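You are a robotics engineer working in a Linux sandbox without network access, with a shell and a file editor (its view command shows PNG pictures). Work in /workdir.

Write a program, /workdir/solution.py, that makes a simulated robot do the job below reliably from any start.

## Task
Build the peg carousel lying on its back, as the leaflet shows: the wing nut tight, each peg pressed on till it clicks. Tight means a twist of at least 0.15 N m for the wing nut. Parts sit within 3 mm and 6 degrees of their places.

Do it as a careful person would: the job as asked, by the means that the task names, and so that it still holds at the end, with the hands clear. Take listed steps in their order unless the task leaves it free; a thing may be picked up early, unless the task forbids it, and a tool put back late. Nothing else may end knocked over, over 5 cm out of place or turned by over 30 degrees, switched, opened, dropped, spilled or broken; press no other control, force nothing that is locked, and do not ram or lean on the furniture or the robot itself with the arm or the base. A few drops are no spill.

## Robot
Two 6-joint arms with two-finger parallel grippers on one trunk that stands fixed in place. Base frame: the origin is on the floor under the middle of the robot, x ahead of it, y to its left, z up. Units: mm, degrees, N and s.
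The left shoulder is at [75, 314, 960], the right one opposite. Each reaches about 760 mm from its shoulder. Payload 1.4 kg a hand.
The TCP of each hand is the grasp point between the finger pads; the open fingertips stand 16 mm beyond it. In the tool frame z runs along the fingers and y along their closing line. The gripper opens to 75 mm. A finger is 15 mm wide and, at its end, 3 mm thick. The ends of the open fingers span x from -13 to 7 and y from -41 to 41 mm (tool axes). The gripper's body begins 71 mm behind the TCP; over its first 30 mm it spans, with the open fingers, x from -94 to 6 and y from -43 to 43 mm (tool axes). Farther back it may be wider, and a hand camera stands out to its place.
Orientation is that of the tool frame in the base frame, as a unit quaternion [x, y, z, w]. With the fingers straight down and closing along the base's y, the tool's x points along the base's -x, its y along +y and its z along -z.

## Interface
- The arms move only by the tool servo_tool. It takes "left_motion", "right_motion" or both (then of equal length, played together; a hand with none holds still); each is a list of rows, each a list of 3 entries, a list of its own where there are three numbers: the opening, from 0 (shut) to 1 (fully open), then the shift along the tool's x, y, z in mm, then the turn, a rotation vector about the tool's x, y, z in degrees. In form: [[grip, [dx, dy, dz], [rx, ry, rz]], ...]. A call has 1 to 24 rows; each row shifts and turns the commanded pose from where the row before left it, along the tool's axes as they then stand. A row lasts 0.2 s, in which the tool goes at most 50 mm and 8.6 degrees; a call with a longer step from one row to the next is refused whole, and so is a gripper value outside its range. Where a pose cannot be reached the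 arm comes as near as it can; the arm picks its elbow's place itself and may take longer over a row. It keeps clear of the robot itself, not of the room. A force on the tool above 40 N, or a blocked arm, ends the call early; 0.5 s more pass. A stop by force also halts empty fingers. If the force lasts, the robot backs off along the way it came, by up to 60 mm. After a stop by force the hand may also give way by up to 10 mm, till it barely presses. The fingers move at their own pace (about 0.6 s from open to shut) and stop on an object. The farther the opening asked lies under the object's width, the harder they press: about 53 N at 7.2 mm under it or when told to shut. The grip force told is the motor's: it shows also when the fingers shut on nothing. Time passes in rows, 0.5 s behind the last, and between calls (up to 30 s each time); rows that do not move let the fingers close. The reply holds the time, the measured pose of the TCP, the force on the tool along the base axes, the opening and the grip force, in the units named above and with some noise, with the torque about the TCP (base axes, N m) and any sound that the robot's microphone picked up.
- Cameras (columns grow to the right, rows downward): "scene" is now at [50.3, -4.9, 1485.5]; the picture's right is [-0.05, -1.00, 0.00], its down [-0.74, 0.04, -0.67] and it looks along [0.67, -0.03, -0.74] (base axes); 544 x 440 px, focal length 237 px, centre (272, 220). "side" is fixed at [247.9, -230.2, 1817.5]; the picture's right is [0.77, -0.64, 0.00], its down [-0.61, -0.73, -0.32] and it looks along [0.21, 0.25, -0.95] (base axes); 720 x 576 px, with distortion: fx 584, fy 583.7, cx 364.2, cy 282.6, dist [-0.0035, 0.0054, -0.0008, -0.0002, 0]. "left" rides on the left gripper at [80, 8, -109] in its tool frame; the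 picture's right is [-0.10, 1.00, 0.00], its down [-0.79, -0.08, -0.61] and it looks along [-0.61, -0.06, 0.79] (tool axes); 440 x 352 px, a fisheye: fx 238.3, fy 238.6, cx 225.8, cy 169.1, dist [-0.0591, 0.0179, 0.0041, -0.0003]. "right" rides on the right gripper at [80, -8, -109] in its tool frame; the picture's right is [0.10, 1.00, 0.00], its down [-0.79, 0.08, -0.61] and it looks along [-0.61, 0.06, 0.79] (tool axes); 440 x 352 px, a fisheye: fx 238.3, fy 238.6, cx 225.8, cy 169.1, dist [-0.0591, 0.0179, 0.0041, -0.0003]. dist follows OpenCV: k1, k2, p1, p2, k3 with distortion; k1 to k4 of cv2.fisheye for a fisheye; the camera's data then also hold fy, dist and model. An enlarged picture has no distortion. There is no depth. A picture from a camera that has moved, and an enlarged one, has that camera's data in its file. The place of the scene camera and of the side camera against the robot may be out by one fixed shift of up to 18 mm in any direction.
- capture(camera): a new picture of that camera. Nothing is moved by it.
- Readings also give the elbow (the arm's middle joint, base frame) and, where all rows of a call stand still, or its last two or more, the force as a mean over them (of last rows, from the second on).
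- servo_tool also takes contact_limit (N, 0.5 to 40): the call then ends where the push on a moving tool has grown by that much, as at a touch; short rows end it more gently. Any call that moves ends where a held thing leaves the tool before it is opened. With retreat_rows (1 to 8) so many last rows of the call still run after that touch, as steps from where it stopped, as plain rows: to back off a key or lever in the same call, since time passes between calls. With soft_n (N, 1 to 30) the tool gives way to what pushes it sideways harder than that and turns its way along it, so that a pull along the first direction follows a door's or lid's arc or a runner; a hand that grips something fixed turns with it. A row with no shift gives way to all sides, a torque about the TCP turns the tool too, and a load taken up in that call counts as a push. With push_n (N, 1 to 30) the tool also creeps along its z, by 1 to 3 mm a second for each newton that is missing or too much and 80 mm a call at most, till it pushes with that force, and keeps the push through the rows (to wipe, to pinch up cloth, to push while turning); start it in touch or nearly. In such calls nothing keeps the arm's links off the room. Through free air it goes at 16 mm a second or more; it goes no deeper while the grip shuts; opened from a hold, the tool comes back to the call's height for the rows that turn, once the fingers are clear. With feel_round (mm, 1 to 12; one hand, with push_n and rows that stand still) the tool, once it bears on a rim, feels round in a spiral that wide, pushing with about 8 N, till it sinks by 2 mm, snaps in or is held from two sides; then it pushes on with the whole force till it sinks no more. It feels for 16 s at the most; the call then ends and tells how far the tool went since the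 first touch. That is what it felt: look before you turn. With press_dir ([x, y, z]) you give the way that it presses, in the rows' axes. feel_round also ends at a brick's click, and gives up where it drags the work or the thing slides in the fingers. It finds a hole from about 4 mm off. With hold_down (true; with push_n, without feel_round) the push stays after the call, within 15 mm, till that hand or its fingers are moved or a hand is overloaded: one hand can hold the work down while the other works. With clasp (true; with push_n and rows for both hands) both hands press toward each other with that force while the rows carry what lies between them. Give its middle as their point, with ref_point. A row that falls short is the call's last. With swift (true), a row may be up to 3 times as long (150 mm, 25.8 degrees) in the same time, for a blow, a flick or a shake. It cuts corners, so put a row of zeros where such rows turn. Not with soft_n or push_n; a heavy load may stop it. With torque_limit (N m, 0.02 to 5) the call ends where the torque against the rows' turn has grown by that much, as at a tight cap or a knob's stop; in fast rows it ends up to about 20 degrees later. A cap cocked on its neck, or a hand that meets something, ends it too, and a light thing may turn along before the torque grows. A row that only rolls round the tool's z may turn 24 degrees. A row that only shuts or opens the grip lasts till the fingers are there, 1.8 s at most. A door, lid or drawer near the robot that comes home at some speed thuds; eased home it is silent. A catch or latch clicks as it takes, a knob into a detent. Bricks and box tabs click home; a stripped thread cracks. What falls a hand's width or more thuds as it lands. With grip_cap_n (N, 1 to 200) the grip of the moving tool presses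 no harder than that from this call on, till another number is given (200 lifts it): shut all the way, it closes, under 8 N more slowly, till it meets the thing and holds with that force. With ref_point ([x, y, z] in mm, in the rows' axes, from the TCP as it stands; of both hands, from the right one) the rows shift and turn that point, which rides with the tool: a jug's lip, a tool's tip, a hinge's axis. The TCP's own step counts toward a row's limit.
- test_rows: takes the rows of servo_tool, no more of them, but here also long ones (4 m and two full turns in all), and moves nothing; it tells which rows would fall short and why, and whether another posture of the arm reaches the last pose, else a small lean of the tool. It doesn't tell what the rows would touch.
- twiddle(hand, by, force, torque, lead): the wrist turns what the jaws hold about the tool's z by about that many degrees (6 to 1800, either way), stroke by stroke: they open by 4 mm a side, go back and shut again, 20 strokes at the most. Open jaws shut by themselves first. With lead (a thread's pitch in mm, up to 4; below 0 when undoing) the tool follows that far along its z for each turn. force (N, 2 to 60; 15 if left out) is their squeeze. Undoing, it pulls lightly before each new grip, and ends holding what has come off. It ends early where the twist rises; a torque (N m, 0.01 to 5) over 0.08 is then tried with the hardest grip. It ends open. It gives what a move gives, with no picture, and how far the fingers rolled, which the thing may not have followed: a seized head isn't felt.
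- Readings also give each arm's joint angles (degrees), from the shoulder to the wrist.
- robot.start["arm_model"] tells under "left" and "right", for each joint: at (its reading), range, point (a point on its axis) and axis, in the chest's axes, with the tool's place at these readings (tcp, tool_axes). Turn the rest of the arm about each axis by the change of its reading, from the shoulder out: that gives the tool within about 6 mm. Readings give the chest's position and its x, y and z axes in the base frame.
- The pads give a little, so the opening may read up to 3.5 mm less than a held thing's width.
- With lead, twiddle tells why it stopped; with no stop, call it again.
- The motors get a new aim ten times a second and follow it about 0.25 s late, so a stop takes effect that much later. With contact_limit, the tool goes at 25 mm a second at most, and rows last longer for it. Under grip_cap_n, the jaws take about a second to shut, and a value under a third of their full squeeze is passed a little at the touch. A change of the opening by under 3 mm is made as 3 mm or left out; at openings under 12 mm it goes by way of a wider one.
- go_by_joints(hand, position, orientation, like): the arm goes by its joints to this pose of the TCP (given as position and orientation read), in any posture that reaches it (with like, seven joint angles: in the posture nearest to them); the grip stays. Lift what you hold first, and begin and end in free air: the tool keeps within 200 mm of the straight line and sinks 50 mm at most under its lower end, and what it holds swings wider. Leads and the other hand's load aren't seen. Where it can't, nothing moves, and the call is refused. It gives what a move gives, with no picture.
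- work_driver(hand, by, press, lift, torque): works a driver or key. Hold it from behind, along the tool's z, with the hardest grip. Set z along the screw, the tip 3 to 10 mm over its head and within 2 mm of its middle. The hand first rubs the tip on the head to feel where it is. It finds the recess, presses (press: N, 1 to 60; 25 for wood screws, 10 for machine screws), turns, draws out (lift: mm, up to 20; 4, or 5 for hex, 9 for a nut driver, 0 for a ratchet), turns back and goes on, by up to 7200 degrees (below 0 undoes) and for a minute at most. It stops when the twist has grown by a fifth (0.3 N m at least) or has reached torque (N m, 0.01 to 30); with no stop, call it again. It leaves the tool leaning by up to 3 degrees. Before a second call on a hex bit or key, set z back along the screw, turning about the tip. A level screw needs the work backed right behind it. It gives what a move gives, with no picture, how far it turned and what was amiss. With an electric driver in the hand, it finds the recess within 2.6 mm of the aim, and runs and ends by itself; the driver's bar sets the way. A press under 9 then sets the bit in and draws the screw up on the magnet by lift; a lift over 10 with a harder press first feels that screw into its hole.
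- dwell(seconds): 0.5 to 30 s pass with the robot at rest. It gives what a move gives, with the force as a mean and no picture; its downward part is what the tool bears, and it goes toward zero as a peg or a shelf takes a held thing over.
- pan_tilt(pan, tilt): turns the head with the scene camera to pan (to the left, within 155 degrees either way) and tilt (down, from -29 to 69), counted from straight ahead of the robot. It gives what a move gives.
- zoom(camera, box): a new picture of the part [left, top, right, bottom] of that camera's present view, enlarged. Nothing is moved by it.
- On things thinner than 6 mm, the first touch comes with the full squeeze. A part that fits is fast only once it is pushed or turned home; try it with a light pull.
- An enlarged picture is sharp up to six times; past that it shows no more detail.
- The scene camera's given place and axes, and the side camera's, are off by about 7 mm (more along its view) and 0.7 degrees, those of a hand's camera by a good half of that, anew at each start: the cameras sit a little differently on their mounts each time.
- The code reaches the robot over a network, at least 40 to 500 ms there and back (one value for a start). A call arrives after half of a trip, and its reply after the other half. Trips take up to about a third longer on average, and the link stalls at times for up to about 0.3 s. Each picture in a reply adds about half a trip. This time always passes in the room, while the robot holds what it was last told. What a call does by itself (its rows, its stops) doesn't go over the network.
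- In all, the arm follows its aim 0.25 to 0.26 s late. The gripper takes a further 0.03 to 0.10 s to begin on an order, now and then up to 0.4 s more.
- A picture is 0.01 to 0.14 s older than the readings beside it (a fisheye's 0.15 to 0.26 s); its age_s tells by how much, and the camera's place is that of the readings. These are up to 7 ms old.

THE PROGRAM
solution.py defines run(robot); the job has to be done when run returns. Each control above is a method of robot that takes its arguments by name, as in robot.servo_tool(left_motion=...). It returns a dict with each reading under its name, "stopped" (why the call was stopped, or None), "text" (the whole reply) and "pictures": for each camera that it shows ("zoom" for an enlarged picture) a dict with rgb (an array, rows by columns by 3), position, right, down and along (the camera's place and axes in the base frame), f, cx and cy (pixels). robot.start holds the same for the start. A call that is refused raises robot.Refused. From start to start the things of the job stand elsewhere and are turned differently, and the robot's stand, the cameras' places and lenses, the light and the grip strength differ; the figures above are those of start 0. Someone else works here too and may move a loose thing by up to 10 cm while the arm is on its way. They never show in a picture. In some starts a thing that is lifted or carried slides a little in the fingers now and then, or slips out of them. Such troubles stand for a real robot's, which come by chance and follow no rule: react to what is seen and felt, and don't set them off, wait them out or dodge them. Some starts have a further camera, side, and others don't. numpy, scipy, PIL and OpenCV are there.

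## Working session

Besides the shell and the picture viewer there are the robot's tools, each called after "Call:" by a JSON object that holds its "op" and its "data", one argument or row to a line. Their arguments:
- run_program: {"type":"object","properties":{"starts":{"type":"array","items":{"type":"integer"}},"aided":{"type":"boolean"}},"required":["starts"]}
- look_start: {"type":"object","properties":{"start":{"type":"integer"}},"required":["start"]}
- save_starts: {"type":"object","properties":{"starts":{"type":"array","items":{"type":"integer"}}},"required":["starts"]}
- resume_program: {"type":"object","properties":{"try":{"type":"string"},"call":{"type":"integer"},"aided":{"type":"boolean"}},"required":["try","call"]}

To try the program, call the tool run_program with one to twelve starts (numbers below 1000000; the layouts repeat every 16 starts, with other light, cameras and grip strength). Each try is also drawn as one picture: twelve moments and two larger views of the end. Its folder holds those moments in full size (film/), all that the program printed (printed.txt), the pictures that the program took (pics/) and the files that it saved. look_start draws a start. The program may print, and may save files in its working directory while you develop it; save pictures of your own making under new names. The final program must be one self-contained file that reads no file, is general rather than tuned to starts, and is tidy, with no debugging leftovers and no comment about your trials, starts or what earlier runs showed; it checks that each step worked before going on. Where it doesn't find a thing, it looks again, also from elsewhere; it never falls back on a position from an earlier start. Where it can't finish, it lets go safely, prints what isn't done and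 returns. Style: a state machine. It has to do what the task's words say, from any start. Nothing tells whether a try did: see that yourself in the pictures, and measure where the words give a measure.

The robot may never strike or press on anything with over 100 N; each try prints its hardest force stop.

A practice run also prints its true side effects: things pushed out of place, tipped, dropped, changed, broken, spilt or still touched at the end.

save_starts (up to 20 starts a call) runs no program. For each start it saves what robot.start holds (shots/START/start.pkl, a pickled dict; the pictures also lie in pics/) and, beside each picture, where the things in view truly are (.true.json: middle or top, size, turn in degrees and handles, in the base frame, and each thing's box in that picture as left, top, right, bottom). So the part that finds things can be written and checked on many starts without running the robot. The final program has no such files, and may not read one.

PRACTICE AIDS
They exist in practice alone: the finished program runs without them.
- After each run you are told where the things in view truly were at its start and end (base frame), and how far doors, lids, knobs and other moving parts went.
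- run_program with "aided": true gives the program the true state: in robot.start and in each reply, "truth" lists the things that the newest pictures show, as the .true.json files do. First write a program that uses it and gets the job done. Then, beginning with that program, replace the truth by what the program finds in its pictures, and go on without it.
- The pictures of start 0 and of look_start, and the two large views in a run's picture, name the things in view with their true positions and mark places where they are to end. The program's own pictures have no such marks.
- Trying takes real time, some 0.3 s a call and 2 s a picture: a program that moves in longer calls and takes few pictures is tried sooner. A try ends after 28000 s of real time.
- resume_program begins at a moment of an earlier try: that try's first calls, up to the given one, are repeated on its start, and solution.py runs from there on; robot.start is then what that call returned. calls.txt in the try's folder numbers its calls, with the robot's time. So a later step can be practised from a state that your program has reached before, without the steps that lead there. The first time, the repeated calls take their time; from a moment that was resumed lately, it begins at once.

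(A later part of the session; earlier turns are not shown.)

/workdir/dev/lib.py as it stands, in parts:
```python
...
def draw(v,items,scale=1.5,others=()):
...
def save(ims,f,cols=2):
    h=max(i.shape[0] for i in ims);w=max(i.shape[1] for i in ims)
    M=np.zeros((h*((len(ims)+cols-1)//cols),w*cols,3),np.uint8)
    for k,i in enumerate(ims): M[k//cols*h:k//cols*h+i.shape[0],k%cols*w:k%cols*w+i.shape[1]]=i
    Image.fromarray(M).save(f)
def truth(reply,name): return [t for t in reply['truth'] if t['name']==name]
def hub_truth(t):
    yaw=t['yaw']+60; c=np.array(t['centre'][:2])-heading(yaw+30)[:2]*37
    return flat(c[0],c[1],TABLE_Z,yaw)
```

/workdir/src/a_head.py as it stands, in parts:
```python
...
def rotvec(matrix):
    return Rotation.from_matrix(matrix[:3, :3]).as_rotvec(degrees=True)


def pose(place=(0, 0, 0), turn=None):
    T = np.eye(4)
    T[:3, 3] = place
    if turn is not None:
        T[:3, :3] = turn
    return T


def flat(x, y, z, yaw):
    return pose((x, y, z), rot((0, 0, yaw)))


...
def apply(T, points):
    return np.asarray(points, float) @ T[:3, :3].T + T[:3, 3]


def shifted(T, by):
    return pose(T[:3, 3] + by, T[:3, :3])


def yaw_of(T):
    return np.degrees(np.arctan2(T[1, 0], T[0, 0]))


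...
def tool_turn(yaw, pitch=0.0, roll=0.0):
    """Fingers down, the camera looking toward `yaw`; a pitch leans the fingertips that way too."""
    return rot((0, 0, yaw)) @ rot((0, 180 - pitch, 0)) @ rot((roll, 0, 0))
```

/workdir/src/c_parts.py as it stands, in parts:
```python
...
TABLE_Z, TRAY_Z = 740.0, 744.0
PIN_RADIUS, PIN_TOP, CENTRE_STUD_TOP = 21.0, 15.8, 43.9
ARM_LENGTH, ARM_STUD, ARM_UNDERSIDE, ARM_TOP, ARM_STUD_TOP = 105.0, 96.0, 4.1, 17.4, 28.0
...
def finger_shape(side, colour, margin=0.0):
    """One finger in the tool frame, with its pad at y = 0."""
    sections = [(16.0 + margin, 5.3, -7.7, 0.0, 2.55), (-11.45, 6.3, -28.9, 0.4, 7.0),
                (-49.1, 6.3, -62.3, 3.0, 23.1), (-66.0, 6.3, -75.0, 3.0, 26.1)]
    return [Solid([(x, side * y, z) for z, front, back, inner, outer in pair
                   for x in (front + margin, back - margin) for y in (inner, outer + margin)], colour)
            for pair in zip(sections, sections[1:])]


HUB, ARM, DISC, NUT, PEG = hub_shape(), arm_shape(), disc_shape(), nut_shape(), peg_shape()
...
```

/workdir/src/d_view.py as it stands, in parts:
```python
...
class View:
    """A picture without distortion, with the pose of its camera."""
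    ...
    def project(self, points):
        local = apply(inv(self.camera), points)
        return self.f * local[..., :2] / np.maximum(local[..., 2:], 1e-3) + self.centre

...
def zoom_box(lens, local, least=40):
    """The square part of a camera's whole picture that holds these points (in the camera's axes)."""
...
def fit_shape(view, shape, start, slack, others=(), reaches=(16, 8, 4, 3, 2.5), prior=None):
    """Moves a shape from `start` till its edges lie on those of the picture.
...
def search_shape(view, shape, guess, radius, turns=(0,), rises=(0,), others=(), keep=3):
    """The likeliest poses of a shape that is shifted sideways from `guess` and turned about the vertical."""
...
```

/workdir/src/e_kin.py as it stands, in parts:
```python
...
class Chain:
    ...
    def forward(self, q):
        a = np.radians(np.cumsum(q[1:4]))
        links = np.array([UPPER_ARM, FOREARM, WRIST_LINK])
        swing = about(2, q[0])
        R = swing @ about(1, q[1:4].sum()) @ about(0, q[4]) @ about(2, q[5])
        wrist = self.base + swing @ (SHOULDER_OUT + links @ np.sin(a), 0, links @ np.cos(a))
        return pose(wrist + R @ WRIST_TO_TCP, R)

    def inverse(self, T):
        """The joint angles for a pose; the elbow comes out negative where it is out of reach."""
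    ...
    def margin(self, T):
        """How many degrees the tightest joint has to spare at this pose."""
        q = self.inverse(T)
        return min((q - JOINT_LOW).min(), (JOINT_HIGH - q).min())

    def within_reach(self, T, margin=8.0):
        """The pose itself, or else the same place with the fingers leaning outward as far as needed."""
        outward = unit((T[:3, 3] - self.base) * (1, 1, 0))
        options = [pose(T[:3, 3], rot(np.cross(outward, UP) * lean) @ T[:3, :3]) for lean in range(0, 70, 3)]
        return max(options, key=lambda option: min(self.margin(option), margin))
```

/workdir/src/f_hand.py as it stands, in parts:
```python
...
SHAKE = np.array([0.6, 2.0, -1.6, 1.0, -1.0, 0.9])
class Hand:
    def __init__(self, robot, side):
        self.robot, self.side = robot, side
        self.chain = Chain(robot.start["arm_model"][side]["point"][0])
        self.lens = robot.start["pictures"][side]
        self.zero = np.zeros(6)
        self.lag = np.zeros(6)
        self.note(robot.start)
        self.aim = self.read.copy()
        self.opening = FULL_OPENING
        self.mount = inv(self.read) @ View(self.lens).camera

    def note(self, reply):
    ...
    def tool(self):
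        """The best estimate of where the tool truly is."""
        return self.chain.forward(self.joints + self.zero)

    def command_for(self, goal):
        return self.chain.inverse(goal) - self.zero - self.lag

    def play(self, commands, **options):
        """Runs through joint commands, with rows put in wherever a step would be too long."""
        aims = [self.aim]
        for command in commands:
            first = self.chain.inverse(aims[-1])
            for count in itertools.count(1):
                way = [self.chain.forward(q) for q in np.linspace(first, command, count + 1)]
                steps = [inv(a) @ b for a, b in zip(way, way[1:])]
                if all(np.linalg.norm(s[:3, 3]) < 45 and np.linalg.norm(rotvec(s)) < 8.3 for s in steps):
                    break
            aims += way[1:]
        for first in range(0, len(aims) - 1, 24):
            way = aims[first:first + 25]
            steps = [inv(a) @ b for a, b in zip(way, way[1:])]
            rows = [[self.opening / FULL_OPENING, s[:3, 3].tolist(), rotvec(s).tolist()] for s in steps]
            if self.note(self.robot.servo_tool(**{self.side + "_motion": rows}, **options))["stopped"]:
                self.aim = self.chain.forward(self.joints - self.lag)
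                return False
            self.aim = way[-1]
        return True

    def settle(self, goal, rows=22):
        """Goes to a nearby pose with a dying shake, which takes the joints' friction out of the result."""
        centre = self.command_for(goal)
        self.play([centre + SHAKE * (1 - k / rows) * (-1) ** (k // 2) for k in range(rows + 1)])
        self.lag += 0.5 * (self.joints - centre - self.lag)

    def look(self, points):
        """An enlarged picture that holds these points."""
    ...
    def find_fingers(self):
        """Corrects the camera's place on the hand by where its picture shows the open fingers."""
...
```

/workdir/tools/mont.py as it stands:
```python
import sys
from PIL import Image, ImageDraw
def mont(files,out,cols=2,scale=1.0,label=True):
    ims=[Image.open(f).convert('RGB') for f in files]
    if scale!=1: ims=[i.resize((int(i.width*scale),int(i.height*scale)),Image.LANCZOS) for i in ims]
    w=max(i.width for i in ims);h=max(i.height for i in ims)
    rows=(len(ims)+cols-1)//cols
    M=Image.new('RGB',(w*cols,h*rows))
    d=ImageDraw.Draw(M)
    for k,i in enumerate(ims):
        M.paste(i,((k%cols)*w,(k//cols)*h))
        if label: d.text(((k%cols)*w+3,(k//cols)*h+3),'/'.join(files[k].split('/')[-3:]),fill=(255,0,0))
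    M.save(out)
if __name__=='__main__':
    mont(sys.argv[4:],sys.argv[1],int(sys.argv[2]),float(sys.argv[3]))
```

View /workdir/v/a.png

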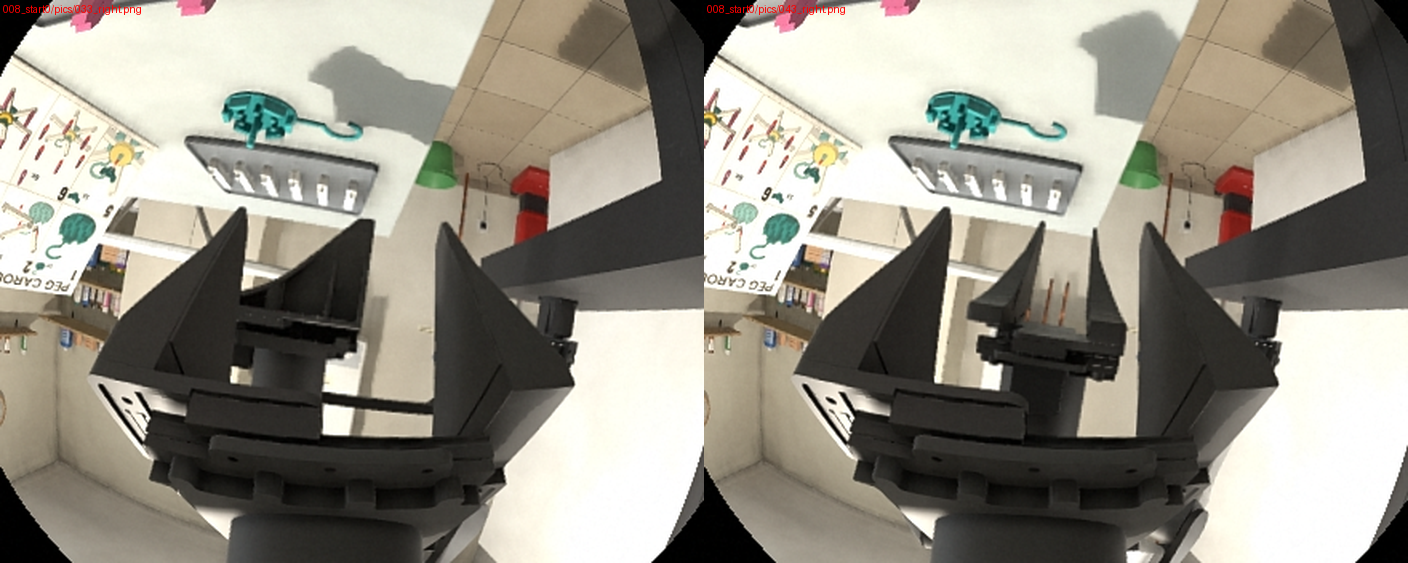

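```bash
cd /workdir; python - <<'E'
s=open('src/c_parts.py').read()
s=s.replace("""    sections = [(16.0 + margin, 5.3, -7.7, 0.0, 2.55), (-11.45, 6.3, -28.9, 0.4, 7.0),
                (-49.1, 6.3, -62.3, 3.0, 23.1), (-66.0, 6.3, -75.0, 3.0, 26.1)]""",
"""    sections = [(15.95 + margin, 6.4, -6.6, 0.0, 2.55), (-11.5, 7.2, -28.0, 0.4, 7.0),
                (-49.15, 6.9, -61.7, 3.0, 23.1), (-66.0, 6.8, -74.5, 3.0, 26.1)]""")
open('src/c_parts.py','w').write(s)
s=open('src/f_hand.py').read()
s=s.replace("""        self.lag = np.zeros(6)
        self.note(robot.start)
""","""        self.doubt = np.diag(np.square([0.3, 2.0, 2.0, 2.5, 2.0, 0.8]))
        self.lag = np.zeros(6)
        self.note(robot.start)
        self.levelled_at = self.joints
""")
s=s.replace("""    def settle(""",'''    def line(self, *goals):
        """Joint commands for straight moves through these poses."""
        commands = []
        start = self.chain.forward(self.chain.inverse(self.aim) + self.zero + self.lag)
        for goal in goals:
            shift, turn = goal[:3, 3] - start[:3, 3], rotvec(inv(start) @ goal)
            count = int(np.linalg.norm(shift) / 30) + 1
            commands += [self.command_for(shifted(start @ pose(turn=rot(turn * share)), shift * share))
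                         for share in np.arange(1, count + 1) / count]
            start = goal
        return commands

    def grip(self, opening, **options):
        self.opening = opening
        self.play([self.chain.inverse(self.aim)] * 2, **options)

    def level_by(self, fit, z):
        """Learns the joints' zero errors from a fitted part that is known to stand upright at height z."""
        seen = inv(self.tool) @ fit.T

        def misfit(zero):
            T = self.chain.forward(self.joints + zero) @ seen
            return np.r_[T[2, 3] - z, np.degrees(T[:2, 2])]

        R = fit.T[:3, :3]
        pick = np.zeros((3, 6))
        pick[0, :3], pick[1, 3:], pick[2, 3:] = R[2], R[1], -R[0]
        noise = 3 * pick @ fit.spread @ pick.T + np.diag(np.square([0.4, 0.25, 0.25]))
        moved = min(np.abs(self.joints - self.levelled_at).max() / 40, 1.0)
        self.doubt += np.diag(np.square([0.0, 0.3, 0.3, 0.4, 0.3, 0.1])) * moved
        J = np.array([misfit(self.zero + step) - misfit(self.zero) for step in np.eye(6)]).T
        gain = self.doubt @ J.T @ np.linalg.inv(J @ self.doubt @ J.T + noise)
        self.zero = self.zero - gain @ misfit(self.zero)
        self.doubt = (np.eye(6) - gain @ J) @ self.doubt
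        self.levelled_at = self.joints
        return self.tool @ seen

    def settle(''')
s=s.replace('''    def settle(self, goal, rows=22):''','''    def settle(self, goal, via=(), rows=22):''')
s=s.replace('''        self.play([centre + SHAKE * (1 - k / rows) * (-1) ** (k // 2) for k in range(rows + 1)])
        self.lag += 0.5 * (self.joints - centre - self.lag)''','''        shake = [centre + SHAKE * (1 - k / rows) * (-1) ** (k // 2) for k in range(rows + 1)]
        if self.play(list(via) + shake):
            self.lag += 0.6 * (self.joints - centre - self.lag)''')
open('src/f_hand.py','w').write(s)
E
cat > dev/exp.py <<'E'
from lib import *
IMS=[]
def show(v,items,txt=''):
    im=draw(v,items,1); cv2.putText(im,txt,(4,14),0,0.5,(255,0,0),1); IMS.append(im); save(IMS[-12:],'fits.png',4)
def upright(T,z): return flat(T[0,3],T[1,3],z,yaw_of(T))
def around(shape,T,m): return apply(T,shape.middle+(shape.box-shape.middle)+np.sign(shape.box-shape.middle)*(m,m,0))
def sight(h,shape,guess,radius,z,others=(),turns=(0,)):
    v=h.look(around(shape,guess,radius+8))
    c=search_shape(v,shape,guess,radius,turns,(-8,0,8) if radius>15 else (0,),others,keep=2) if radius>4 else [guess]
    f=max((fit_shape(v,shape,T0,(10,10,10,4,4,8),others) for T0 in c),key=lambda f:f.share)
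    show(v,[(shape,f.T)],f'{f.share:.2f}')
    T=h.level_by(f,z); print(' sight',round(f.share,2),f.count,'raw',(f.T[:3,3]-guess[:3,3]),'now',(T[:3,3]-guess[:3,3]),rotvec(T@inv(guess)),'zero',h.zero)
    return upright(T,z)
def over(h,goal,z=880):
    a=h.chain.within_reach(shifted(h.tool,UP*max(0,z-h.tool[2,3]))); b=h.chain.within_reach(shifted(goal,UP*max(0,z-goal[2,3])))
    return h.line(a)+[h.command_for(b),h.command_for(goal)]
def arm_truth(t):
    return flat(*t['centre'][:2],TRAY_Z,t['yaw'])@pose((-48.75,0,0))
def say(h,tag):
    r=h.reply; print(' ',tag,'F',h.force,'w',h.width,'off',h.joints-h.chain.inverse(h.aim),r['stopped'] or '',[l for l in r['text'].split('\n') if 'sound' in l.lower() or 'hear' in l.lower() or 'click' in l.lower()])
E
cat > solution.py <<'E'
import sys; sys.path.insert(0,'/workdir/dev')
from exp import *
def run(robot):
    L=Hand(robot,'left'); R=Hand(robot,'right')
    H=hub_truth(truth(robot.start,'carousel hub')[0]); arms=[arm_truth(t) for t in truth(robot.start,'carousel arm')]
    R.play([np.array([-35,10,95,75,0,0.])])
    h=L
    h.play(over(h,pose((330,30,930),tool_turn(0,0,-60)),930)); h.play([h.chain.inverse(h.aim)]*2)
    lens=robot.start['pictures']['scene']; cam=View(lens).camera
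    z=robot.zoom(camera='scene',box=zoom_box(lens,apply(inv(cam)@h.tool,[(x,0,z) for x in (-110,130) for z in (-190,30)])))
    v=View(z['pictures']['zoom']); im=v.rgb.astype(np.uint8)
    for x in range(-100,141,20):
        for z in range(-180,21,20): cv2.circle(im,tuple(int(a) for a in v.project(apply(h.tool,(x,0,z)))),1+(x==0)+(z==0),(255,0,0),-1)
    save([im],'hand.png',1)
    h.play(over(h,pose(H[:3,3]+(-30,30,110),tool_turn(-45)))); h.play([h.chain.inverse(h.aim)]*2)
    f=h.find_fingers(); print('mount',h.mount[:3,3],f.share)
    H=sight(h,HUB,H,30,TABLE_Z)
    for A,slot in zip(arms,(0,300,240)):
        G=pose((33,0,21),tool_turn(0,0))
        h.opening=75
        h.play(over(h,shifted(A@G,UP*60))+[h.command_for(shifted(A@G,UP*60))]*2)
        A=sight(h,ARM,A,18,TRAY_Z)
        h.opening=38
        h.settle(shifted(A@G,UP*6),h.line(shifted(A@G,UP*12)))
        say(h,'low'); print('  grasp err',(inv(A@G)@h.tool)[:3,3])
        h.settle(A@G); print('  grasp err',(inv(A@G)@h.tool)[:3,3])
        h.grip(0); say(h,'shut')
        held=inv(h.tool)@A; print('  held',held[:3,3],rotvec(held@G))
        held[1,3]=0; held[:3,:3]=rot((0,rotvec(held@G)[1],0))@inv(G)[:3,:3]
        S=lambda:H@flat(0,0,0,slot)@pose((PIN_RADIUS,0,0))
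        goal=shifted(S(),UP*32)@inv(held)
        print('  margin',h.chain.margin(goal))
        h.play(over(h,goal,830)+[h.command_for(goal)]*2); say(h,'carried')
        def both(tag):
            nonlocal held,H
            v=h.look(np.vstack([around(HUB,H,10),apply(h.tool@held,[(ARM_STUD,0,28),(0,0,17)])]))
            fa=fit_shape(v,ARM,h.tool@held,(3,1,3,1,3,1),reaches=(10,6,4,3,2.5))
            held=inv(h.tool)@fa.T
            c=search_shape(v,HUB,H,12,others=[(ARM,fa.T)],keep=1)
            fh=fit_shape(v,HUB,c[0],(10,10,10,4,4,8),[(ARM,fa.T)])
            show(v,[(ARM,fa.T),(HUB,fh.T)],tag)
            rel=inv(fh.T@flat(0,0,0,slot)@pose((PIN_RADIUS,0,0)))@fa.T
            Hn=upright(h.level_by(fh,TABLE_Z),TABLE_Z)
            print(' ',tag,round(fa.share,2),fa.count,round(fh.share,2),'held',held[:3,3],rotvec(held@G),'rel',rel[:3,3],rotvec(rel),'hub moved',(Hn-H)[:2,3]); H=Hn
            return rel
        both('high')
        for k in range(5):
            qc=h.chain.inverse(shifted(S(),UP*(PIN_TOP-ARM_UNDERSIDE-0.7))@inv(held)); e1=np.eye(6)[1]
            dq=7/np.radians(np.linalg.norm((S()[:3,3]-h.chain.base)[:2])-20)
            h.settle(h.chain.forward(qc-dq*e1)); rel=both('hover')
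            T1=inv(S())@h.chain.forward(h.joints+h.zero+e1)@held; T0=inv(S())@h.tool@held
            share=(T0[2,3]-11)/(T0[2,3]-T1[2,3]); land=rel[:3,3]+(T1-T0)[:3,3]*share; print('  land',land,share)
            if np.linalg.norm(land[:2])<0.9: break
        q=h.chain.inverse(h.aim); d=share+1.6+0.6
        h.play([q+e1*d*k/6 for k in range(1,7)]+[q+e1*d]); say(h,'arc'); both('arc')
        h.play(h.line(shifted(S(),-UP*8)@inv(held),shifted(S(),-UP*16)@inv(held))); h.grip(0); say(h,'push'); both('push')
        h.grip(30); say(h,'open'); 
        h.play(h.line(shifted(h.tool,UP*50))); h.grip(75)
        v=h.look(np.vstack([around(HUB,H,10),ARM.box@S()[:3,:3].T+S()[:3,3]]))
        fh=fit_shape(v,HUB,H,(10,10,10,4,4,8),[(ARM,S())]); S2=fh.T@inv(H)@S(); fa=fit_shape(v,ARM,S2,(5,5,5,3,3,3),[(HUB,fh.T)])
        show(v,[(ARM,fa.T),(HUB,fh.T)],'after'); print('  after',(inv(S2)@fa.T)[:3,3],rotvec(inv(S2)@fa.T),fa.share); H=upright(h.level_by(fh,TABLE_Z),TABLE_Z)
    print(h.reply['text'])
    save(IMS,'all.png',6)
E
```

```text
(no output)
```

Call:
{"op": "run_program", "data": {
  "starts": [13],
  "aided": true
}}

```text
start 13: the program crashed; ended at 13 s after 8 calls; force stops 0; side effects: none; picture: runs/011_start13/film.png
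truly, at the start (base frame, mm): carousel hub middle [436.0, 59.0, 761.0], turned 0.0 degrees; carousel arm middle [316.0, 343.0, 758.0], turned -92.0 degrees; carousel arm middle [359.0, 341.0, 758.0], turned -92.0 degrees; carousel arm middle [402.0, 339.0, 758.0], turned -92.0 degrees; carousel arm middle [445.0, 338.0, 758.0], turned -92.0 degrees; carousel arm middle [488.0, 336.0, 758.0], turned -92.0 degrees; carousel arm middle [531.0, 334.0, 758.0], turned -92.0 degrees; locking disc middle [524.0, -212.0, 749.0], turned -93.0 degrees; swivel peg middle [366.0, -177.0, 781.0], turned -93.0 degrees; swivel peg middle [361.0, -252.0, 781.0], turned -93.0 degrees; swivel peg middle [357.0, -327.0, 781.0], turned -93.0 degrees; swivel peg middle [436.0, -182.0, 781.0], turned -93.0 degrees; swivel peg middle [431.0, -256.0, 781.0], turned -93.0 degrees; swivel peg middle [427.0, -331.0, 781.0], turned -93.0 degrees; wing nut middle [518.0, -317.0, 755.0], turned -93.0 degrees; arm tray middle [424.0, 339.0, 746.0], turned -92.0 degrees
truly, at the end (base frame, mm): carousel hub middle [436.0, 59.0, 761.0], turned 0.0 degrees; carousel arm middle [316.0, 343.0, 758.0], turned -92.0 degrees; carousel arm middle [359.0, 341.0, 758.0], turned -92.0 degrees; carousel arm middle [402.0, 339.0, 758.0], turned -92.0 degrees; carousel arm middle [445.0, 338.0, 758.0], turned -92.0 degrees; carousel arm middle [488.0, 336.0, 758.0], turned -92.0 degrees; carousel arm middle [531.0, 334.0, 758.0], turned -92.0 degrees; locking disc middle [524.0, -212.0, 749.0], turned -93.0 degrees; swivel peg middle [366.0, -177.0, 781.0], turned -93.0 degrees; swivel peg middle [361.0, -252.0, 781.0], turned -93.0 degrees; swivel peg middle [357.0, -327.0, 781.0], turned -93.0 degrees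; swivel peg middle [436.0, -182.0, 781.0], turned -93.0 degrees; swivel peg middle [431.0, -256.0, 781.0], turned -93.0 degrees; swivel peg middle [427.0, -331.0, 781.0], turned -93.0 degrees; wing nut middle [518.0, -317.0, 755.0], turned -93.0 degrees; peg tray middle [446.0, -257.0, 746.0], turned -93.0 degrees
mount [  81.13    4.94 -111.4 ] 0.9145299145299145
Traceback (most recent call last):
  File "solution.py", line 17, in run
    H=sight(h,HUB,H,30,TABLE_Z)
  File "/workdir/dev/exp.py", line 10, in sight
    f=max((fit_shape(v,shape,T0,(10,10,10,4,4,8),others) for T0 in c),key=lambda f:f.share)
ValueError: max() iterable argument is empty
```

```bash
cd /workdir; cat runs/011_start13/printed.txt | head -42
```

```text
mount [  81.13    4.94 -111.4 ] 0.9145299145299145
Traceback (most recent call last):
  File "solution.py", line 17, in run
    H=sight(h,HUB,H,30,TABLE_Z)
  File "/workdir/dev/exp.py", line 10, in sight
    f=max((fit_shape(v,shape,T0,(10,10,10,4,4,8),others) for T0 in c),key=lambda f:f.share)
ValueError: max() iterable argument is empty
```

```bash
cd /workdir; ls runs/011_start13/pics; R=runs/011_start13; python tools/mont.py v/a.png 3 1.1 $R/hand.png $(ls $R/pics/*zoom.png | tail -2)
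```

```text
000_left.json
000_left.png
000_right.json
000_right.png
000_scene.json
000_scene.png
000_side.json
000_side.png
005_zoom.json
005_zoom.png
009_zoom.json
009_zoom.png
010_zoom.json
010_zoom.png
```

View /workdir/v/a.png

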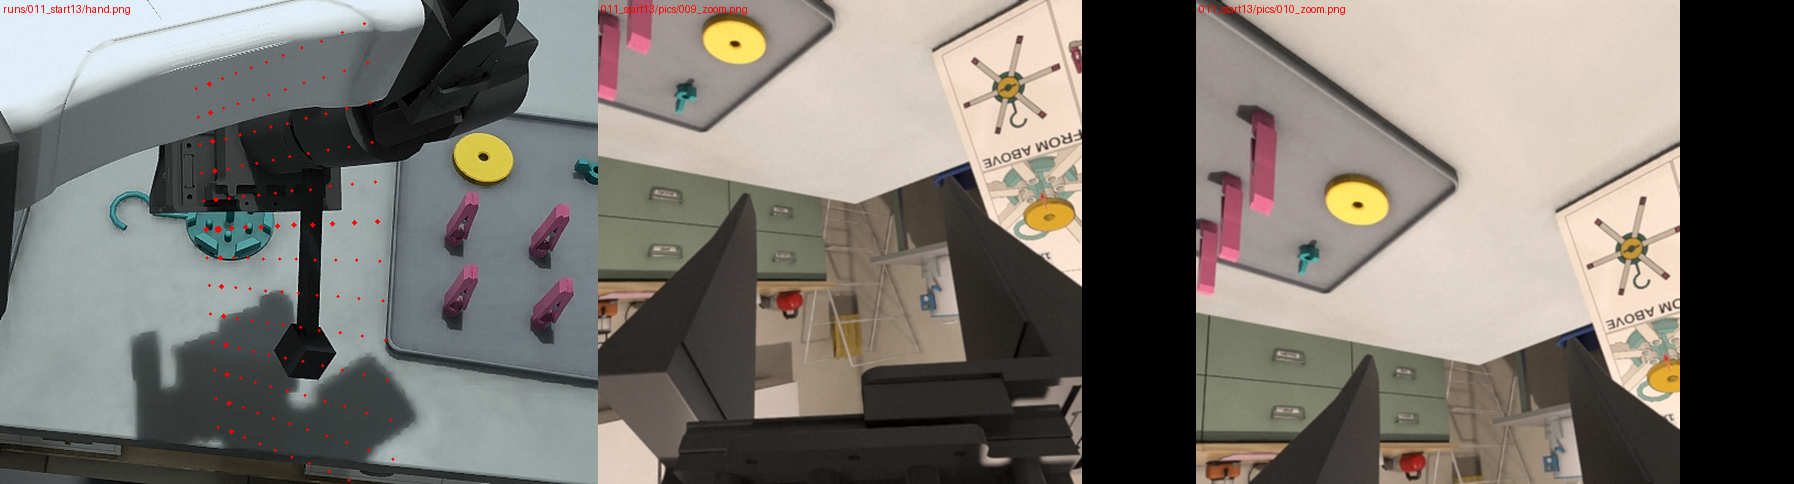

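```bash
cd /workdir; python - <<'E'
import sys; sys.path.insert(0,'/workdir/dev')
from lib import *
c=Chain((60,300)); T=pose((330,30,930),tool_turn(0,0,-60)); print(c.inverse(T),c.margin(T))
s=open('src/f_hand.py').read()
s=s.replace("""            first = self.chain.inverse(aims[-1])
""","""            first, command = self.chain.inverse(aims[-1]), np.clip(command, JOINT_LOW, JOINT_HIGH)
""")
open('src/f_hand.py','w').write(s)
s=open('solution.py').read()
a=s.index("    h.play(over(h,pose((330"); b=s.index("    h.play(over(h,pose(H[:3,3]")
open('solution.py','w').write(s[:a]+s[b:])
E
```

```text
[-52.81 105.03 -50.87 179.91 -31.56 -69.23] -78.20699680019449
```

Call:
{"op": "run_program", "data": {
  "starts": [13],
  "aided": true
}}

```text
start 13: the program ran to its end; ended at 243 s after 89 calls; force stops 1, the hardest at 40 N; side effects: none; picture: runs/012_start13/film.png
truly, at the start (base frame, mm): carousel hub middle [436.0, 59.0, 761.0], turned 0.0 degrees; carousel arm middle [316.0, 343.0, 758.0], turned -92.0 degrees; carousel arm middle [359.0, 341.0, 758.0], turned -92.0 degrees; carousel arm middle [402.0, 339.0, 758.0], turned -92.0 degrees; carousel arm middle [445.0, 338.0, 758.0], turned -92.0 degrees; carousel arm middle [488.0, 336.0, 758.0], turned -92.0 degrees; carousel arm middle [531.0, 334.0, 758.0], turned -92.0 degrees; locking disc middle [524.0, -212.0, 749.0], turned -93.0 degrees; swivel peg middle [366.0, -177.0, 781.0], turned -93.0 degrees; swivel peg middle [361.0, -252.0, 781.0], turned -93.0 degrees; swivel peg middle [357.0, -327.0, 781.0], turned -93.0 degrees; swivel peg middle [436.0, -182.0, 781.0], turned -93.0 degrees; swivel peg middle [431.0, -256.0, 781.0], turned -93.0 degrees; swivel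 peg middle [427.0, -331.0, 781.0], turned -93.0 degrees; wing nut middle [518.0, -317.0, 755.0], turned -93.0 degrees; arm tray middle [424.0, 339.0, 746.0], turned -92.0 degrees
truly, at the end (base frame, mm): carousel hub middle [368.0, 113.0, 761.0], turned 22.0 degrees; carousel arm middle [354.0, 98.0, 760.0], turned 44.0 degrees; carousel arm middle [491.0, 63.0, 754.0], turned -26.0 degrees; carousel arm middle [452.0, 15.0, 754.0], turned -84.0 degrees; carousel arm middle [445.0, 339.0, 758.0], turned -93.0 degrees; carousel arm middle [488.0, 337.0, 758.0], turned -93.0 degrees; carousel arm middle [531.0, 335.0, 758.0], turned -93.0 degrees; locking disc middle [524.0, -212.0, 749.0], turned -93.0 degrees; swivel peg middle [366.0, -177.0, 781.0], turned -93.0 degrees; swivel peg middle [361.0, -252.0, 781.0], turned -93.0 degrees; swivel peg middle [357.0, -327.0, 781.0], turned -93.0 degrees; swivel peg middle [436.0, -182.0, 781.0], turned -93.0 degrees; swivel peg middle [431.0, -256.0, 781.0], turned -93.0 degrees; swivel peg middle [427.0, -331.0, 781.0], turned -93.0 degrees; wing nut middle [518.0, -317.0, 755.0], turned -93.0 degrees; peg tray middle [446.0, -257.0, 746.0], turned -93.0 degrees
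.07 held [34.64 -0.26 18.84] [ 0.16  2.87 -0.29] rel [-31.91 -29.43   8.47] [8.33 7.99 3.7 ] hub moved [ 0.63 11.11]
  hover 0.69 198 0.05 held [34.38 -0.19 19.3 ] [ 0.32  2.66 -0.03] rel [-47.62 -48.89   8.02] [2.75 2.26 1.29] hub moved [-9.58  7.66]
  land [-47.21 -48.34   9.4 ] -0.18375275150064332
  hover 0.66 182 0.06 held [34.1  -0.1  18.67] [ 0.25  1.27 -0.12] rel [-39.72 -31.77  17.32] [-1.08 -2.93 -2.14] hub moved [-4.13 -4.9 ]
  land [-40.19 -32.34  15.74] 0.2005061694344447
  hover 0.68 185 0.09 held [34.32 -0.06 18.43] [0.33 1.44 0.03] rel [-33.69 -38.67   6.76] [ 1.16 -1.65 -0.48] hub moved [-8.69  6.09]
  land [-33.51 -38.46   7.32] -0.07407508035164155
  hover 0.65 181 0.08 held [34.21  0.   18.56] [0.11 1.41 0.  ] rel [-35.92 -32.47  13.77] [-1.02 -2.59 -0.73] hub moved [  1.76 -10.74]
  land [-36.04 -32.6   13.38] 0.04916398524281525
  hover 0.72 196 0.06 held [34.09 -0.16 19.69] [0.53 2.55 0.05] rel [-33.11 -31.97  11.15] [-0.62  2.16  1.53] hub moved [-13.93   5.68]
  land [-32.69 -31.48  12.45] -0.171354083167056
  arc F [ 5.  -4.1  7.7] w 13.0 off [ 1.74 -6.15 -3.73  8.17  4.01  2.  ]  []
  arc 0.75 191 0.08 held [34.22 -0.13 19.42] [0.64 2.63 0.14] rel [-32.75 -32.27   9.31] [0.43 1.43 1.78] hub moved [-0.77  0.33]
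  push F [-2.5  2.6  2.5] w 13.0 off [ 1.89 -4.5  -4.03  8.29  4.03  1.73]  []
  push 0.86 187 0.11 held [34.13 -0.57 20.06] [ 0.45  0.63 -0.56] rel [-28.75 -25.72  11.04] [0.73 4.9  1.71] hub moved [-1.8  -0.79]
  open F [-5.8  4.5  1.5] w 30.0 off [ 1.84 -4.58 -3.8   8.17  4.6   1.69]  []
  after [-6.21 -6.01 -3.87] [ 1.43 -0.78  1.12] 0.6166666666666667
clock: 242.3
left_position: [437.6, 25.2, 762.8]
left_orientation: [0.695, 0.715, 0.001, -0.075]
left_force: [-7.5, 6.1, -0.5]
left_mean force: [-4.83, 3.0, 0.32]
left_torque: [-0.38, -0.43, 0.09]
left_width: 75.0
left_grip_force: 0.1
left_joint angles: [40.3, 78.7, 0.0, 28.8, 81.1, 90.7, -48.0]
left_elbow: [273.0, 120.0, 1012.1]
right_position: [276.1, -451.4, 912.8]
right_orientation: [0.305, 0.952, 0.0, -0.007]
right_force: [-0.2, 0.0, -0.3]
right_mean force: [-0.08, 0.0, -0.12]
right_torque: [0.01, 0.03, 0.0]
right_width: 75.0
right_grip_force: 0.1
right_joint angles: [-34.9, 10.5, 0.0, 108.7, 61.6, 90.3, 0.6]
right_elbow: [116.0, -339.1, 1220.0]
left joints allow a turn about the tool's z of: [70.0, 0.0]
chest position: [-0.0, -0.1, 960.0]
chest axes: [[1.0, 0.0, 0.0], [0.0, 1.0, 0.0], [0.0, 0.0, 1.0]]
head pan, tilt: [5.3, 60.2]
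stops so far: 7, the hardest at 40 N
```

```bash
cd /workdir; cat runs/012_start13/printed.txt | head -30
```

```text
mount [  81.27    4.71 -110.36] 0.9699570815450643
 sight 0.11 1023 raw [30.86  0.06  9.83] now [37.4  -7.56  2.22] [0.93 1.15 0.2 ] zero [ 0.    1.05 -0.03 -2.19  0.46  0.  ]
 sight 0.92 317 raw [12.61 -3.28 -5.8 ] now [ 8.25 -2.68 -1.02] [-0.53 -1.75 -0.01] zero [-0.    1.13 -1.49  0.62  0.27  0.  ]
  low F [-1.9  0.6  0.4] w 37.9 off [ 0.26  0.07 -0.02  0.44  0.18  0.04]  []
  grasp err [ 0.53 -2.16 -5.6 ]
  grasp err [-0.36 -1.04  0.96]
  shut F [0.2 0.6 0.4] w 13.2 off [0.16 0.22 0.   0.38 0.13 0.12]  []
  held [33.18  1.2  20.11] [-0.31  0.05 -0.1 ]
  margin 22.26006079158698
  carried F [ 1.1 -0.9  1. ] w 13.0 off [ 0.28 -1.08 -0.72  0.87  0.7   0.82]  []
  high 0.6 208 0.09 held [33.39  0.05 22.17] [ 0.15 -0.74  1.95] rel [ 7.34 -5.42 46.04] [-4.36 -0.67  2.92] hub moved [-7.47 -3.79]
  hover 0.64 200 0.07 held [33.38  0.18 21.4 ] [-0.22 -1.76  1.99] rel [10.99 -4.01 33.32] [-1.82 -1.93 -0.57] hub moved [-0.71 -5.21]
  land [9.04 6.05 7.13] 3.1416812301076606
  hover 0.62 207 0.09 held [33.47  0.08 22.02] [-0.12 -0.77  1.89] rel [ 6.58 -0.34 37.88] [-4.82  0.45 -0.19] hub moved [ 6.81 -6.63]
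  land [ 4.76  9.63 11.69] 3.1047364657687573
  hover 0.59 210 0.09 held [33.5   0.06 22.04] [ 0.01 -0.57  1.8 ] rel [ 3.48 -0.1  46.36] [-1.59 -0.51  2.8 ] hub moved [ 8.09 -5.92]
  land [ 1.18 10.4  17.72] 3.335829515339971
  hover 0.66 207 0.09 held [33.39  0.01 22.1 ] [ 0.08 -0.84  1.87] rel [ 5.36 -0.07 41.22] [-2.78  0.04  2.79] hub moved [ 7.51 -8.29]
  land [ 2.78 10.06 12.67] 3.2386249481380567
  hover 0.63 207 0.11 held [33.34 -0.07 22.36] [ 0.33 -0.74  1.88] rel [-2.56  8.1  36.35] [-4.53 -2.34  4.66] hub moved [8.42 1.78]
  land [-5.55 17.41  9.95] 2.998628326318431
  arc F [-6.4  3.1  3.6] w 13.0 off [ 1.4  -5.77 -2.18  1.89  0.93  0.2 ] stopped in row 7 (left hand): the arm was blocked (hand on something outside); the commanded pose is now the measured one []
  arc 0.62 207 0.1 held [33.37  0.   22.19] [ 0.16 -0.88  1.88] rel [-3.01  8.04 37.33] [-4.14 -2.33  6.43] hub moved [1.04 1.95]
  push F [-5.9  3.8  0.5] w 13.0 off [ 1.36 -6.83 -4.47  1.52  0.71  0.05]  []
  push 0.61 205 0.1 held [33.32  0.06 22.27] [ 0.11 -0.96  1.83] rel [-3.76  1.46 54.73] [-9.21  0.69  8.48] hub moved [7.57 1.61]
  open F [ 7.7 -2.5 -1.2] w 30.0 off [ 1.43 -5.59 -3.76  1.27  0.81  0.17]  []
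  after [-5.55 -4.98  3.51] [-1.77 -1.65  1.76] 0.21875
 sight 0.87 318 raw [12.41  0.6   2.5 ] now [6.54 0.21 0.54] [ 0.07 -2.18 -0.16] zero [ 0.    0.63 -1.09  0.6  -0.36  0.01]
  low F [ 0.4 -0.4 -0.5] w 37.5 off [ 1.09 -6.51 -0.47  3.06  2.97  0.14]  []
  grasp err [ -8.7  -14.52  -3.17]
```

```bash
cd /workdir; python -c "
from PIL import Image
Image.open('runs/012_start13/all.png').crop((0,0,1760,440)).save('v/a.png')"
```

```text
(no output)
```

View /workdir/v/a.png

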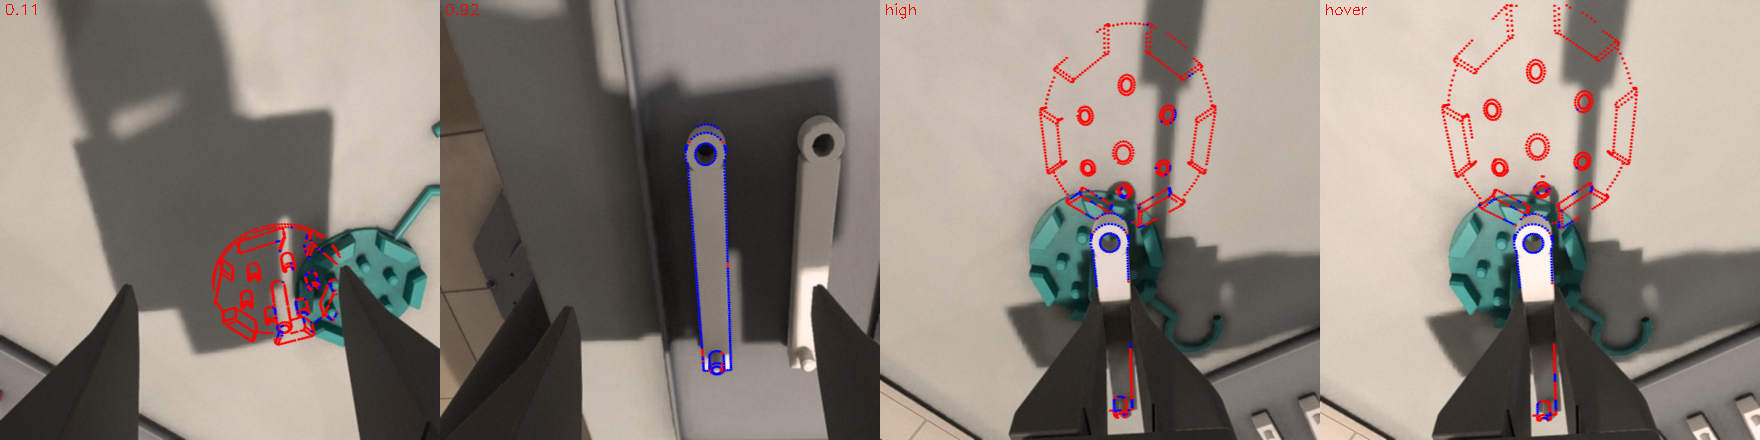

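```bash
cd /workdir; python - <<'E'
s=open('solution.py').read()
s=s.replace("    H=sight(h,HUB,H,30,TABLE_Z)\n","    H=hub_truth(truth(robot.capture(camera='left'),'carousel hub')[0]); print(H[:3,3],yaw_of(H)); h.play(over(h,pose(H[:3,3]+(-30,30,100),tool_turn(-45,20)))); h.grip(75)\n    H=sight(h,HUB,H,30,TABLE_Z)\n    H=H@flat(0,0,0,60*round((-60-yaw_of(H))/60))\n")
s=s.replace("zip(arms,(0,300,240))","zip(arms,(0,300,60))").replace("tool_turn(0,0))\n","tool_turn(0,15))\n")
s=s.replace("    print(h.reply['text'])\n","")
s=s.replace("H=Hn\n","H=Hn; assert fh.share>0.4\n")
open('solution.py','w').write(s)
s=open('src/f_hand.py').read()
s=s.replace("self.lag += 0.6 * (self.joints - centre - self.lag)","self.lag += 0.6 * np.clip(self.joints - centre - self.lag, -0.6, 0.6)")
s=s.replace("""                self.aim = self.chain.forward(self.joints - self.lag)
""","""                self.aim, self.lag = self.read.copy(), np.zeros(6)
""")
open('src/f_hand.py','w').write(s)
E
```

```text
(no output)
```

Call:
{"op": "run_program", "data": {
  "starts": [1],
  "aided": true
}}

```text
start 1: the program crashed; ended at 97 s after 43 calls; force stops 0; side effects: pc arm1 is still touched; picture: runs/013_start1/film.png
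truly, at the start (base frame, mm): carousel hub middle [491.0, -51.0, 761.0], turned -141.0 degrees; carousel arm middle [372.0, 279.0, 758.0], turned -100.0 degrees; carousel arm middle [414.0, 272.0, 758.0], turned -100.0 degrees; carousel arm middle [456.0, 264.0, 758.0], turned -100.0 degrees; carousel arm middle [499.0, 257.0, 758.0], turned -100.0 degrees; carousel arm middle [541.0, 250.0, 758.0], turned -100.0 degrees; carousel arm middle [583.0, 243.0, 758.0], turned -100.0 degrees; locking disc middle [550.0, -270.0, 749.0], turned -90.0 degrees; swivel peg middle [390.0, -245.0, 781.0], turned -90.0 degrees; swivel peg middle [390.0, -320.0, 781.0], turned -90.0 degrees; swivel peg middle [390.0, -395.0, 781.0], turned -90.0 degrees; swivel peg middle [460.0, -245.0, 781.0], turned -90.0 degrees; swivel peg middle [460.0, -320.0, 781.0], turned -90.0 degrees; swivel peg middle [460.0, -395.0, 781.0], turned -90.0 degrees; wing nut middle [550.0, -375.0, 755.0], turned -90.0 degrees; peg tray middle [475.0, -320.0, 746.0], turned -90.0 degrees
truly, at the end (base frame, mm): carousel hub middle [434.0, 6.0, 761.0], turned -145.0 degrees; carousel arm middle [421.0, -66.0, 747.0], turned -58.0 degrees; carousel arm middle [406.0, -69.0, 791.0], turned -141.0 degrees; carousel arm middle [455.0, 264.0, 758.0], turned -100.0 degrees; carousel arm middle [498.0, 257.0, 758.0], turned -100.0 degrees; carousel arm middle [540.0, 250.0, 758.0], turned -100.0 degrees; carousel arm middle [583.0, 243.0, 758.0], turned -100.0 degrees; locking disc middle [550.0, -270.0, 749.0], turned -90.0 degrees; swivel peg middle [390.0, -245.0, 781.0], turned -90.0 degrees; swivel peg middle [390.0, -320.0, 781.0], turned -90.0 degrees; swivel peg middle [390.0, -395.0, 781.0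], turned -90.0 degrees; swivel peg middle [460.0, -245.0, 781.0], turned -90.0 degrees; swivel peg middle [460.0, -320.0, 781.0], turned -90.0 degrees; swivel peg middle [460.0, -395.0, 781.0], turned -90.0 degrees; wing nut middle [550.0, -375.0, 755.0], turned -90.0 degrees; peg tray middle [475.0, -320.0, 746.0], turned -90.0 degrees
-13.28  10.9 ] 0.5022483363051334
  hover 0.68 188 0.79 held [34.94  0.09 12.24] [-0.08 -0.29 -0.28] rel [-13.21 -13.41  15.58] [ 0.33 -0.14 -0.17] hub moved [0.27 1.08]
  land [-14.67 -14.63  11.09] 0.5232245940289221
  hover 0.62 188 0.78 held [34.81  0.1  12.38] [ 0.   -0.47 -0.03] rel [-11.97 -11.03  15.42] [ 0.14 -0.11 -0.35] hub moved [ 0.41 -0.13]
  land [-13.43 -12.26  10.89] 0.5249428838563172
  hover 0.61 189 0.78 held [34.81  0.09 12.25] [ 0.05 -0.7  -0.12] rel [-12.02 -10.85  15.47] [ 0.26 -0.51 -0.08] hub moved [-0.03 -0.04]
  land [-13.49 -12.09  10.92] 0.5264547814510504
  arc F [-0.6 -0.2  8.1] w 13.0 off [-0.24 -2.51 -0.16  0.32  0.45  0.1 ]  []
  arc 0.64 188 0.79 held [34.8   0.1  12.45] [ 0.03 -0.49 -0.01] rel [-11.88 -10.73  15.14] [ 0.35 -0.48 -0.14] hub moved [-0.13  0.42]
  push F [-3.5  3.7  2. ] w 13.0 off [-0.    0.42 -1.14  0.59 -0.01 -0.09]  []
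  push 0.7 189 0.79 held [34.96  0.22 12.14] [ 0.06 -0.35  0.05] rel [-12.19 -10.62  15.95] [-0.41  0.78 -0.2 ] hub moved [-1.34 -1.29]
  open F [0.  0.1 0.2] w 29.9 off [ 0.04  0.13 -0.66  0.29 -0.   -0.06]  []
  after [0. 0. 0.] [0. 0. 0.] 0.0
 sight 0.97 323 raw [-4.4  -5.49 -2.24] now [-0.34 -7.32  0.62] [ 0.5   0.37 -2.04] zero [ 0.01  0.76 -1.43  2.24  1.73  0.44]
  low F [-0.6  0.2  0.3] w 38.0 off [-0.02  0.81 -0.06  1.08 -1.11  0.02]  []
  grasp err [ 1.61 -7.29 -2.17]
  grasp err [ 1.85 -4.53  2.4 ]
  shut F [ 0.5  0.  -0.4] w 13.1 off [-0.03  0.99 -0.28  1.25 -1.03  0.06]  []
  held [35.34  4.81  9.52] [-1.34 -0.46  0.25]
  margin 18.57756591332742
  carried F [0.2 0.4 1.7] w 13.1 off [-0.31 -0.14 -0.26  0.95 -0.04  0.58]  []
  high 0.67 182 0.2 held [34.04  0.41 10.32] [ 0.97 -1.26  1.89] rel [-6.6   3.89 39.36] [ 4.73 -5.78 -3.92] hub moved [ -6.04 -11.83]
Traceback (most recent call last):
  File "solution.py", line 41, in run
    both('high')
    ~~~~^^^^^^^^
  File "solution.py", line 39, in both
    print(' ',tag,round(fa.share,2),fa.count,round(fh.share,2),'held',held[:3,3],rotvec(held@G),'rel',rel[:3,3],rotvec(rel),'hub moved',(Hn-H)[:2,3]); H=Hn; assert fh.share>0.4
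                                                                                                                                                                    ^^^^^^^^^^^^
AssertionError
```

```bash
cd /workdir; cat runs/013_start1/printed.txt | head -34
```

```text
mount [  76.94   12.13 -106.08] 0.990521327014218
[467.72 -22.25 740.  ] -81.0
 sight 0.84 1053 raw [ 5.34 -5.47  4.04] now [-6.99 -3.69  0.02] [ 0.03 -0.16 -1.79] zero [-0.    0.01  0.37  1.34  1.27 -0.07]
 sight 0.98 323 raw [-6.43 -3.42 -1.66] now [-3.13 -6.45  0.29] [ 0.36  0.45 -1.93] zero [ 0.    0.2  -0.5   1.93  1.92  0.19]
  low F [-0.9  0.6 -0.1] w 38.0 off [ 0.07  0.18  0.14 -0.17  0.01 -0.04]  []
  grasp err [-1.05 -0.96 -4.54]
  grasp err [-0.12 -1.67  0.7 ]
  shut F [-0.4  0.6  1. ] w 13.0 off [0.08 0.2  0.12 0.19 0.08 0.1 ]  []
  held [37.49  1.75 11.04] [-0.37  0.14  0.02]
  margin -37.4169140404731
  carried F [-4.6  5.8  2.7] w 13.0 off [0. 0. 0. 0. 0. 0.] stopped in row 22 (left hand): the arm was blocked; the commanded pose is now the measured one []
  high 0.7 187 0.8 held [34.98  0.01 12.16] [-0.2  -0.13 -0.27] rel [-19.34 -19.23  16.98] [-2.37  2.75 -0.27] hub moved [-2.13 -2.03]
  hover 0.64 189 0.79 held [34.82  0.06 12.12] [-0.36 -0.9  -0.15] rel [-10.56 -12.22  15.52] [ 0.21 -0.71 -0.14] hub moved [ 1.95 -0.54]
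  land [-12.14 -13.55  10.62] 0.56668158543255
  hover 0.66 188 0.78 held [34.8   0.07 12.3 ] [-0.42 -0.74 -0.02] rel [-10.76 -12.1   15.24] [ 0.93 -1.04 -0.32] hub moved [0.2 0.6]
  land [-12.16 -13.28  10.9 ] 0.5022483363051334
  hover 0.68 188 0.79 held [34.94  0.09 12.24] [-0.08 -0.29 -0.28] rel [-13.21 -13.41  15.58] [ 0.33 -0.14 -0.17] hub moved [0.27 1.08]
  land [-14.67 -14.63  11.09] 0.5232245940289221
  hover 0.62 188 0.78 held [34.81  0.1  12.38] [ 0.   -0.47 -0.03] rel [-11.97 -11.03  15.42] [ 0.14 -0.11 -0.35] hub moved [ 0.41 -0.13]
  land [-13.43 -12.26  10.89] 0.5249428838563172
  hover 0.61 189 0.78 held [34.81  0.09 12.25] [ 0.05 -0.7  -0.12] rel [-12.02 -10.85  15.47] [ 0.26 -0.51 -0.08] hub moved [-0.03 -0.04]
  land [-13.49 -12.09  10.92] 0.5264547814510504
  arc F [-0.6 -0.2  8.1] w 13.0 off [-0.24 -2.51 -0.16  0.32  0.45  0.1 ]  []
  arc 0.64 188 0.79 held [34.8   0.1  12.45] [ 0.03 -0.49 -0.01] rel [-11.88 -10.73  15.14] [ 0.35 -0.48 -0.14] hub moved [-0.13  0.42]
  push F [-3.5  3.7  2. ] w 13.0 off [-0.    0.42 -1.14  0.59 -0.01 -0.09]  []
  push 0.7 189 0.79 held [34.96  0.22 12.14] [ 0.06 -0.35  0.05] rel [-12.19 -10.62  15.95] [-0.41  0.78 -0.2 ] hub moved [-1.34 -1.29]
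  open F [0.  0.1 0.2] w 29.9 off [ 0.04  0.13 -0.66  0.29 -0.   -0.06]  []
  after [0. 0. 0.] [0. 0. 0.] 0.0
 sight 0.97 323 raw [-4.4  -5.49 -2.24] now [-0.34 -7.32  0.62] [ 0.5   0.37 -2.04] zero [ 0.01  0.76 -1.43  2.24  1.73  0.44]
  low F [-0.6  0.2  0.3] w 38.0 off [-0.02  0.81 -0.06  1.08 -1.11  0.02]  []
  grasp err [ 1.61 -7.29 -2.17]
  grasp err [ 1.85 -4.53  2.4 ]
  shut F [ 0.5  0.  -0.4] w 13.1 off [-0.03  0.99 -0.28  1.25 -1.03  0.06]  []
  held [35.34  4.81  9.52] [-1.34 -0.46  0.25]
```

```bash
cd /workdir; cat > solution.py <<'E'
import sys; sys.path.insert(0,'/workdir/dev')
from exp import *
def run(robot):
    out={'truth':robot.start['truth'],'k':[]}
    for side,s in (('left',1),('right',-1)):
        h=Hand(robot,side); T=h.chain.forward(np.array([s*35,10,95,75,0,0.]))
        h.note(robot.go_by_joints(hand=side,position=T[:3,3].tolist(),orientation=Rotation.from_matrix(T[:3,:3]).as_quat().tolist())); h.aim=T
        out['k'].append((side,h.joints,h.chain.inverse(h.aim),h.force,h.reply[side+'_torque']))
        h.settle(T); say(h,'lag')
        out['k'].append((side,h.joints,h.chain.inverse(h.aim),h.force,h.reply[side+'_torque']))
    r=robot.pan_tilt(pan=0,tilt=58)
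    lens=robot.capture(camera='scene'); out['truth']=lens['truth']; lens=lens['pictures']['scene']; cam=View(lens).camera
    for y0,y1 in ((-540,540),(90,500),(-210,210),(-500,-90)):
        robot.zoom(camera='scene',box=zoom_box(lens,apply(inv(cam),[(x,y,z) for x in ((120,720) if y1==540 else (230,690)) for y in (y0,y1) for z in (740,800)])))
    pickle.dump(out,open('out.pkl','wb'))
E
```

```text
(no output)
```

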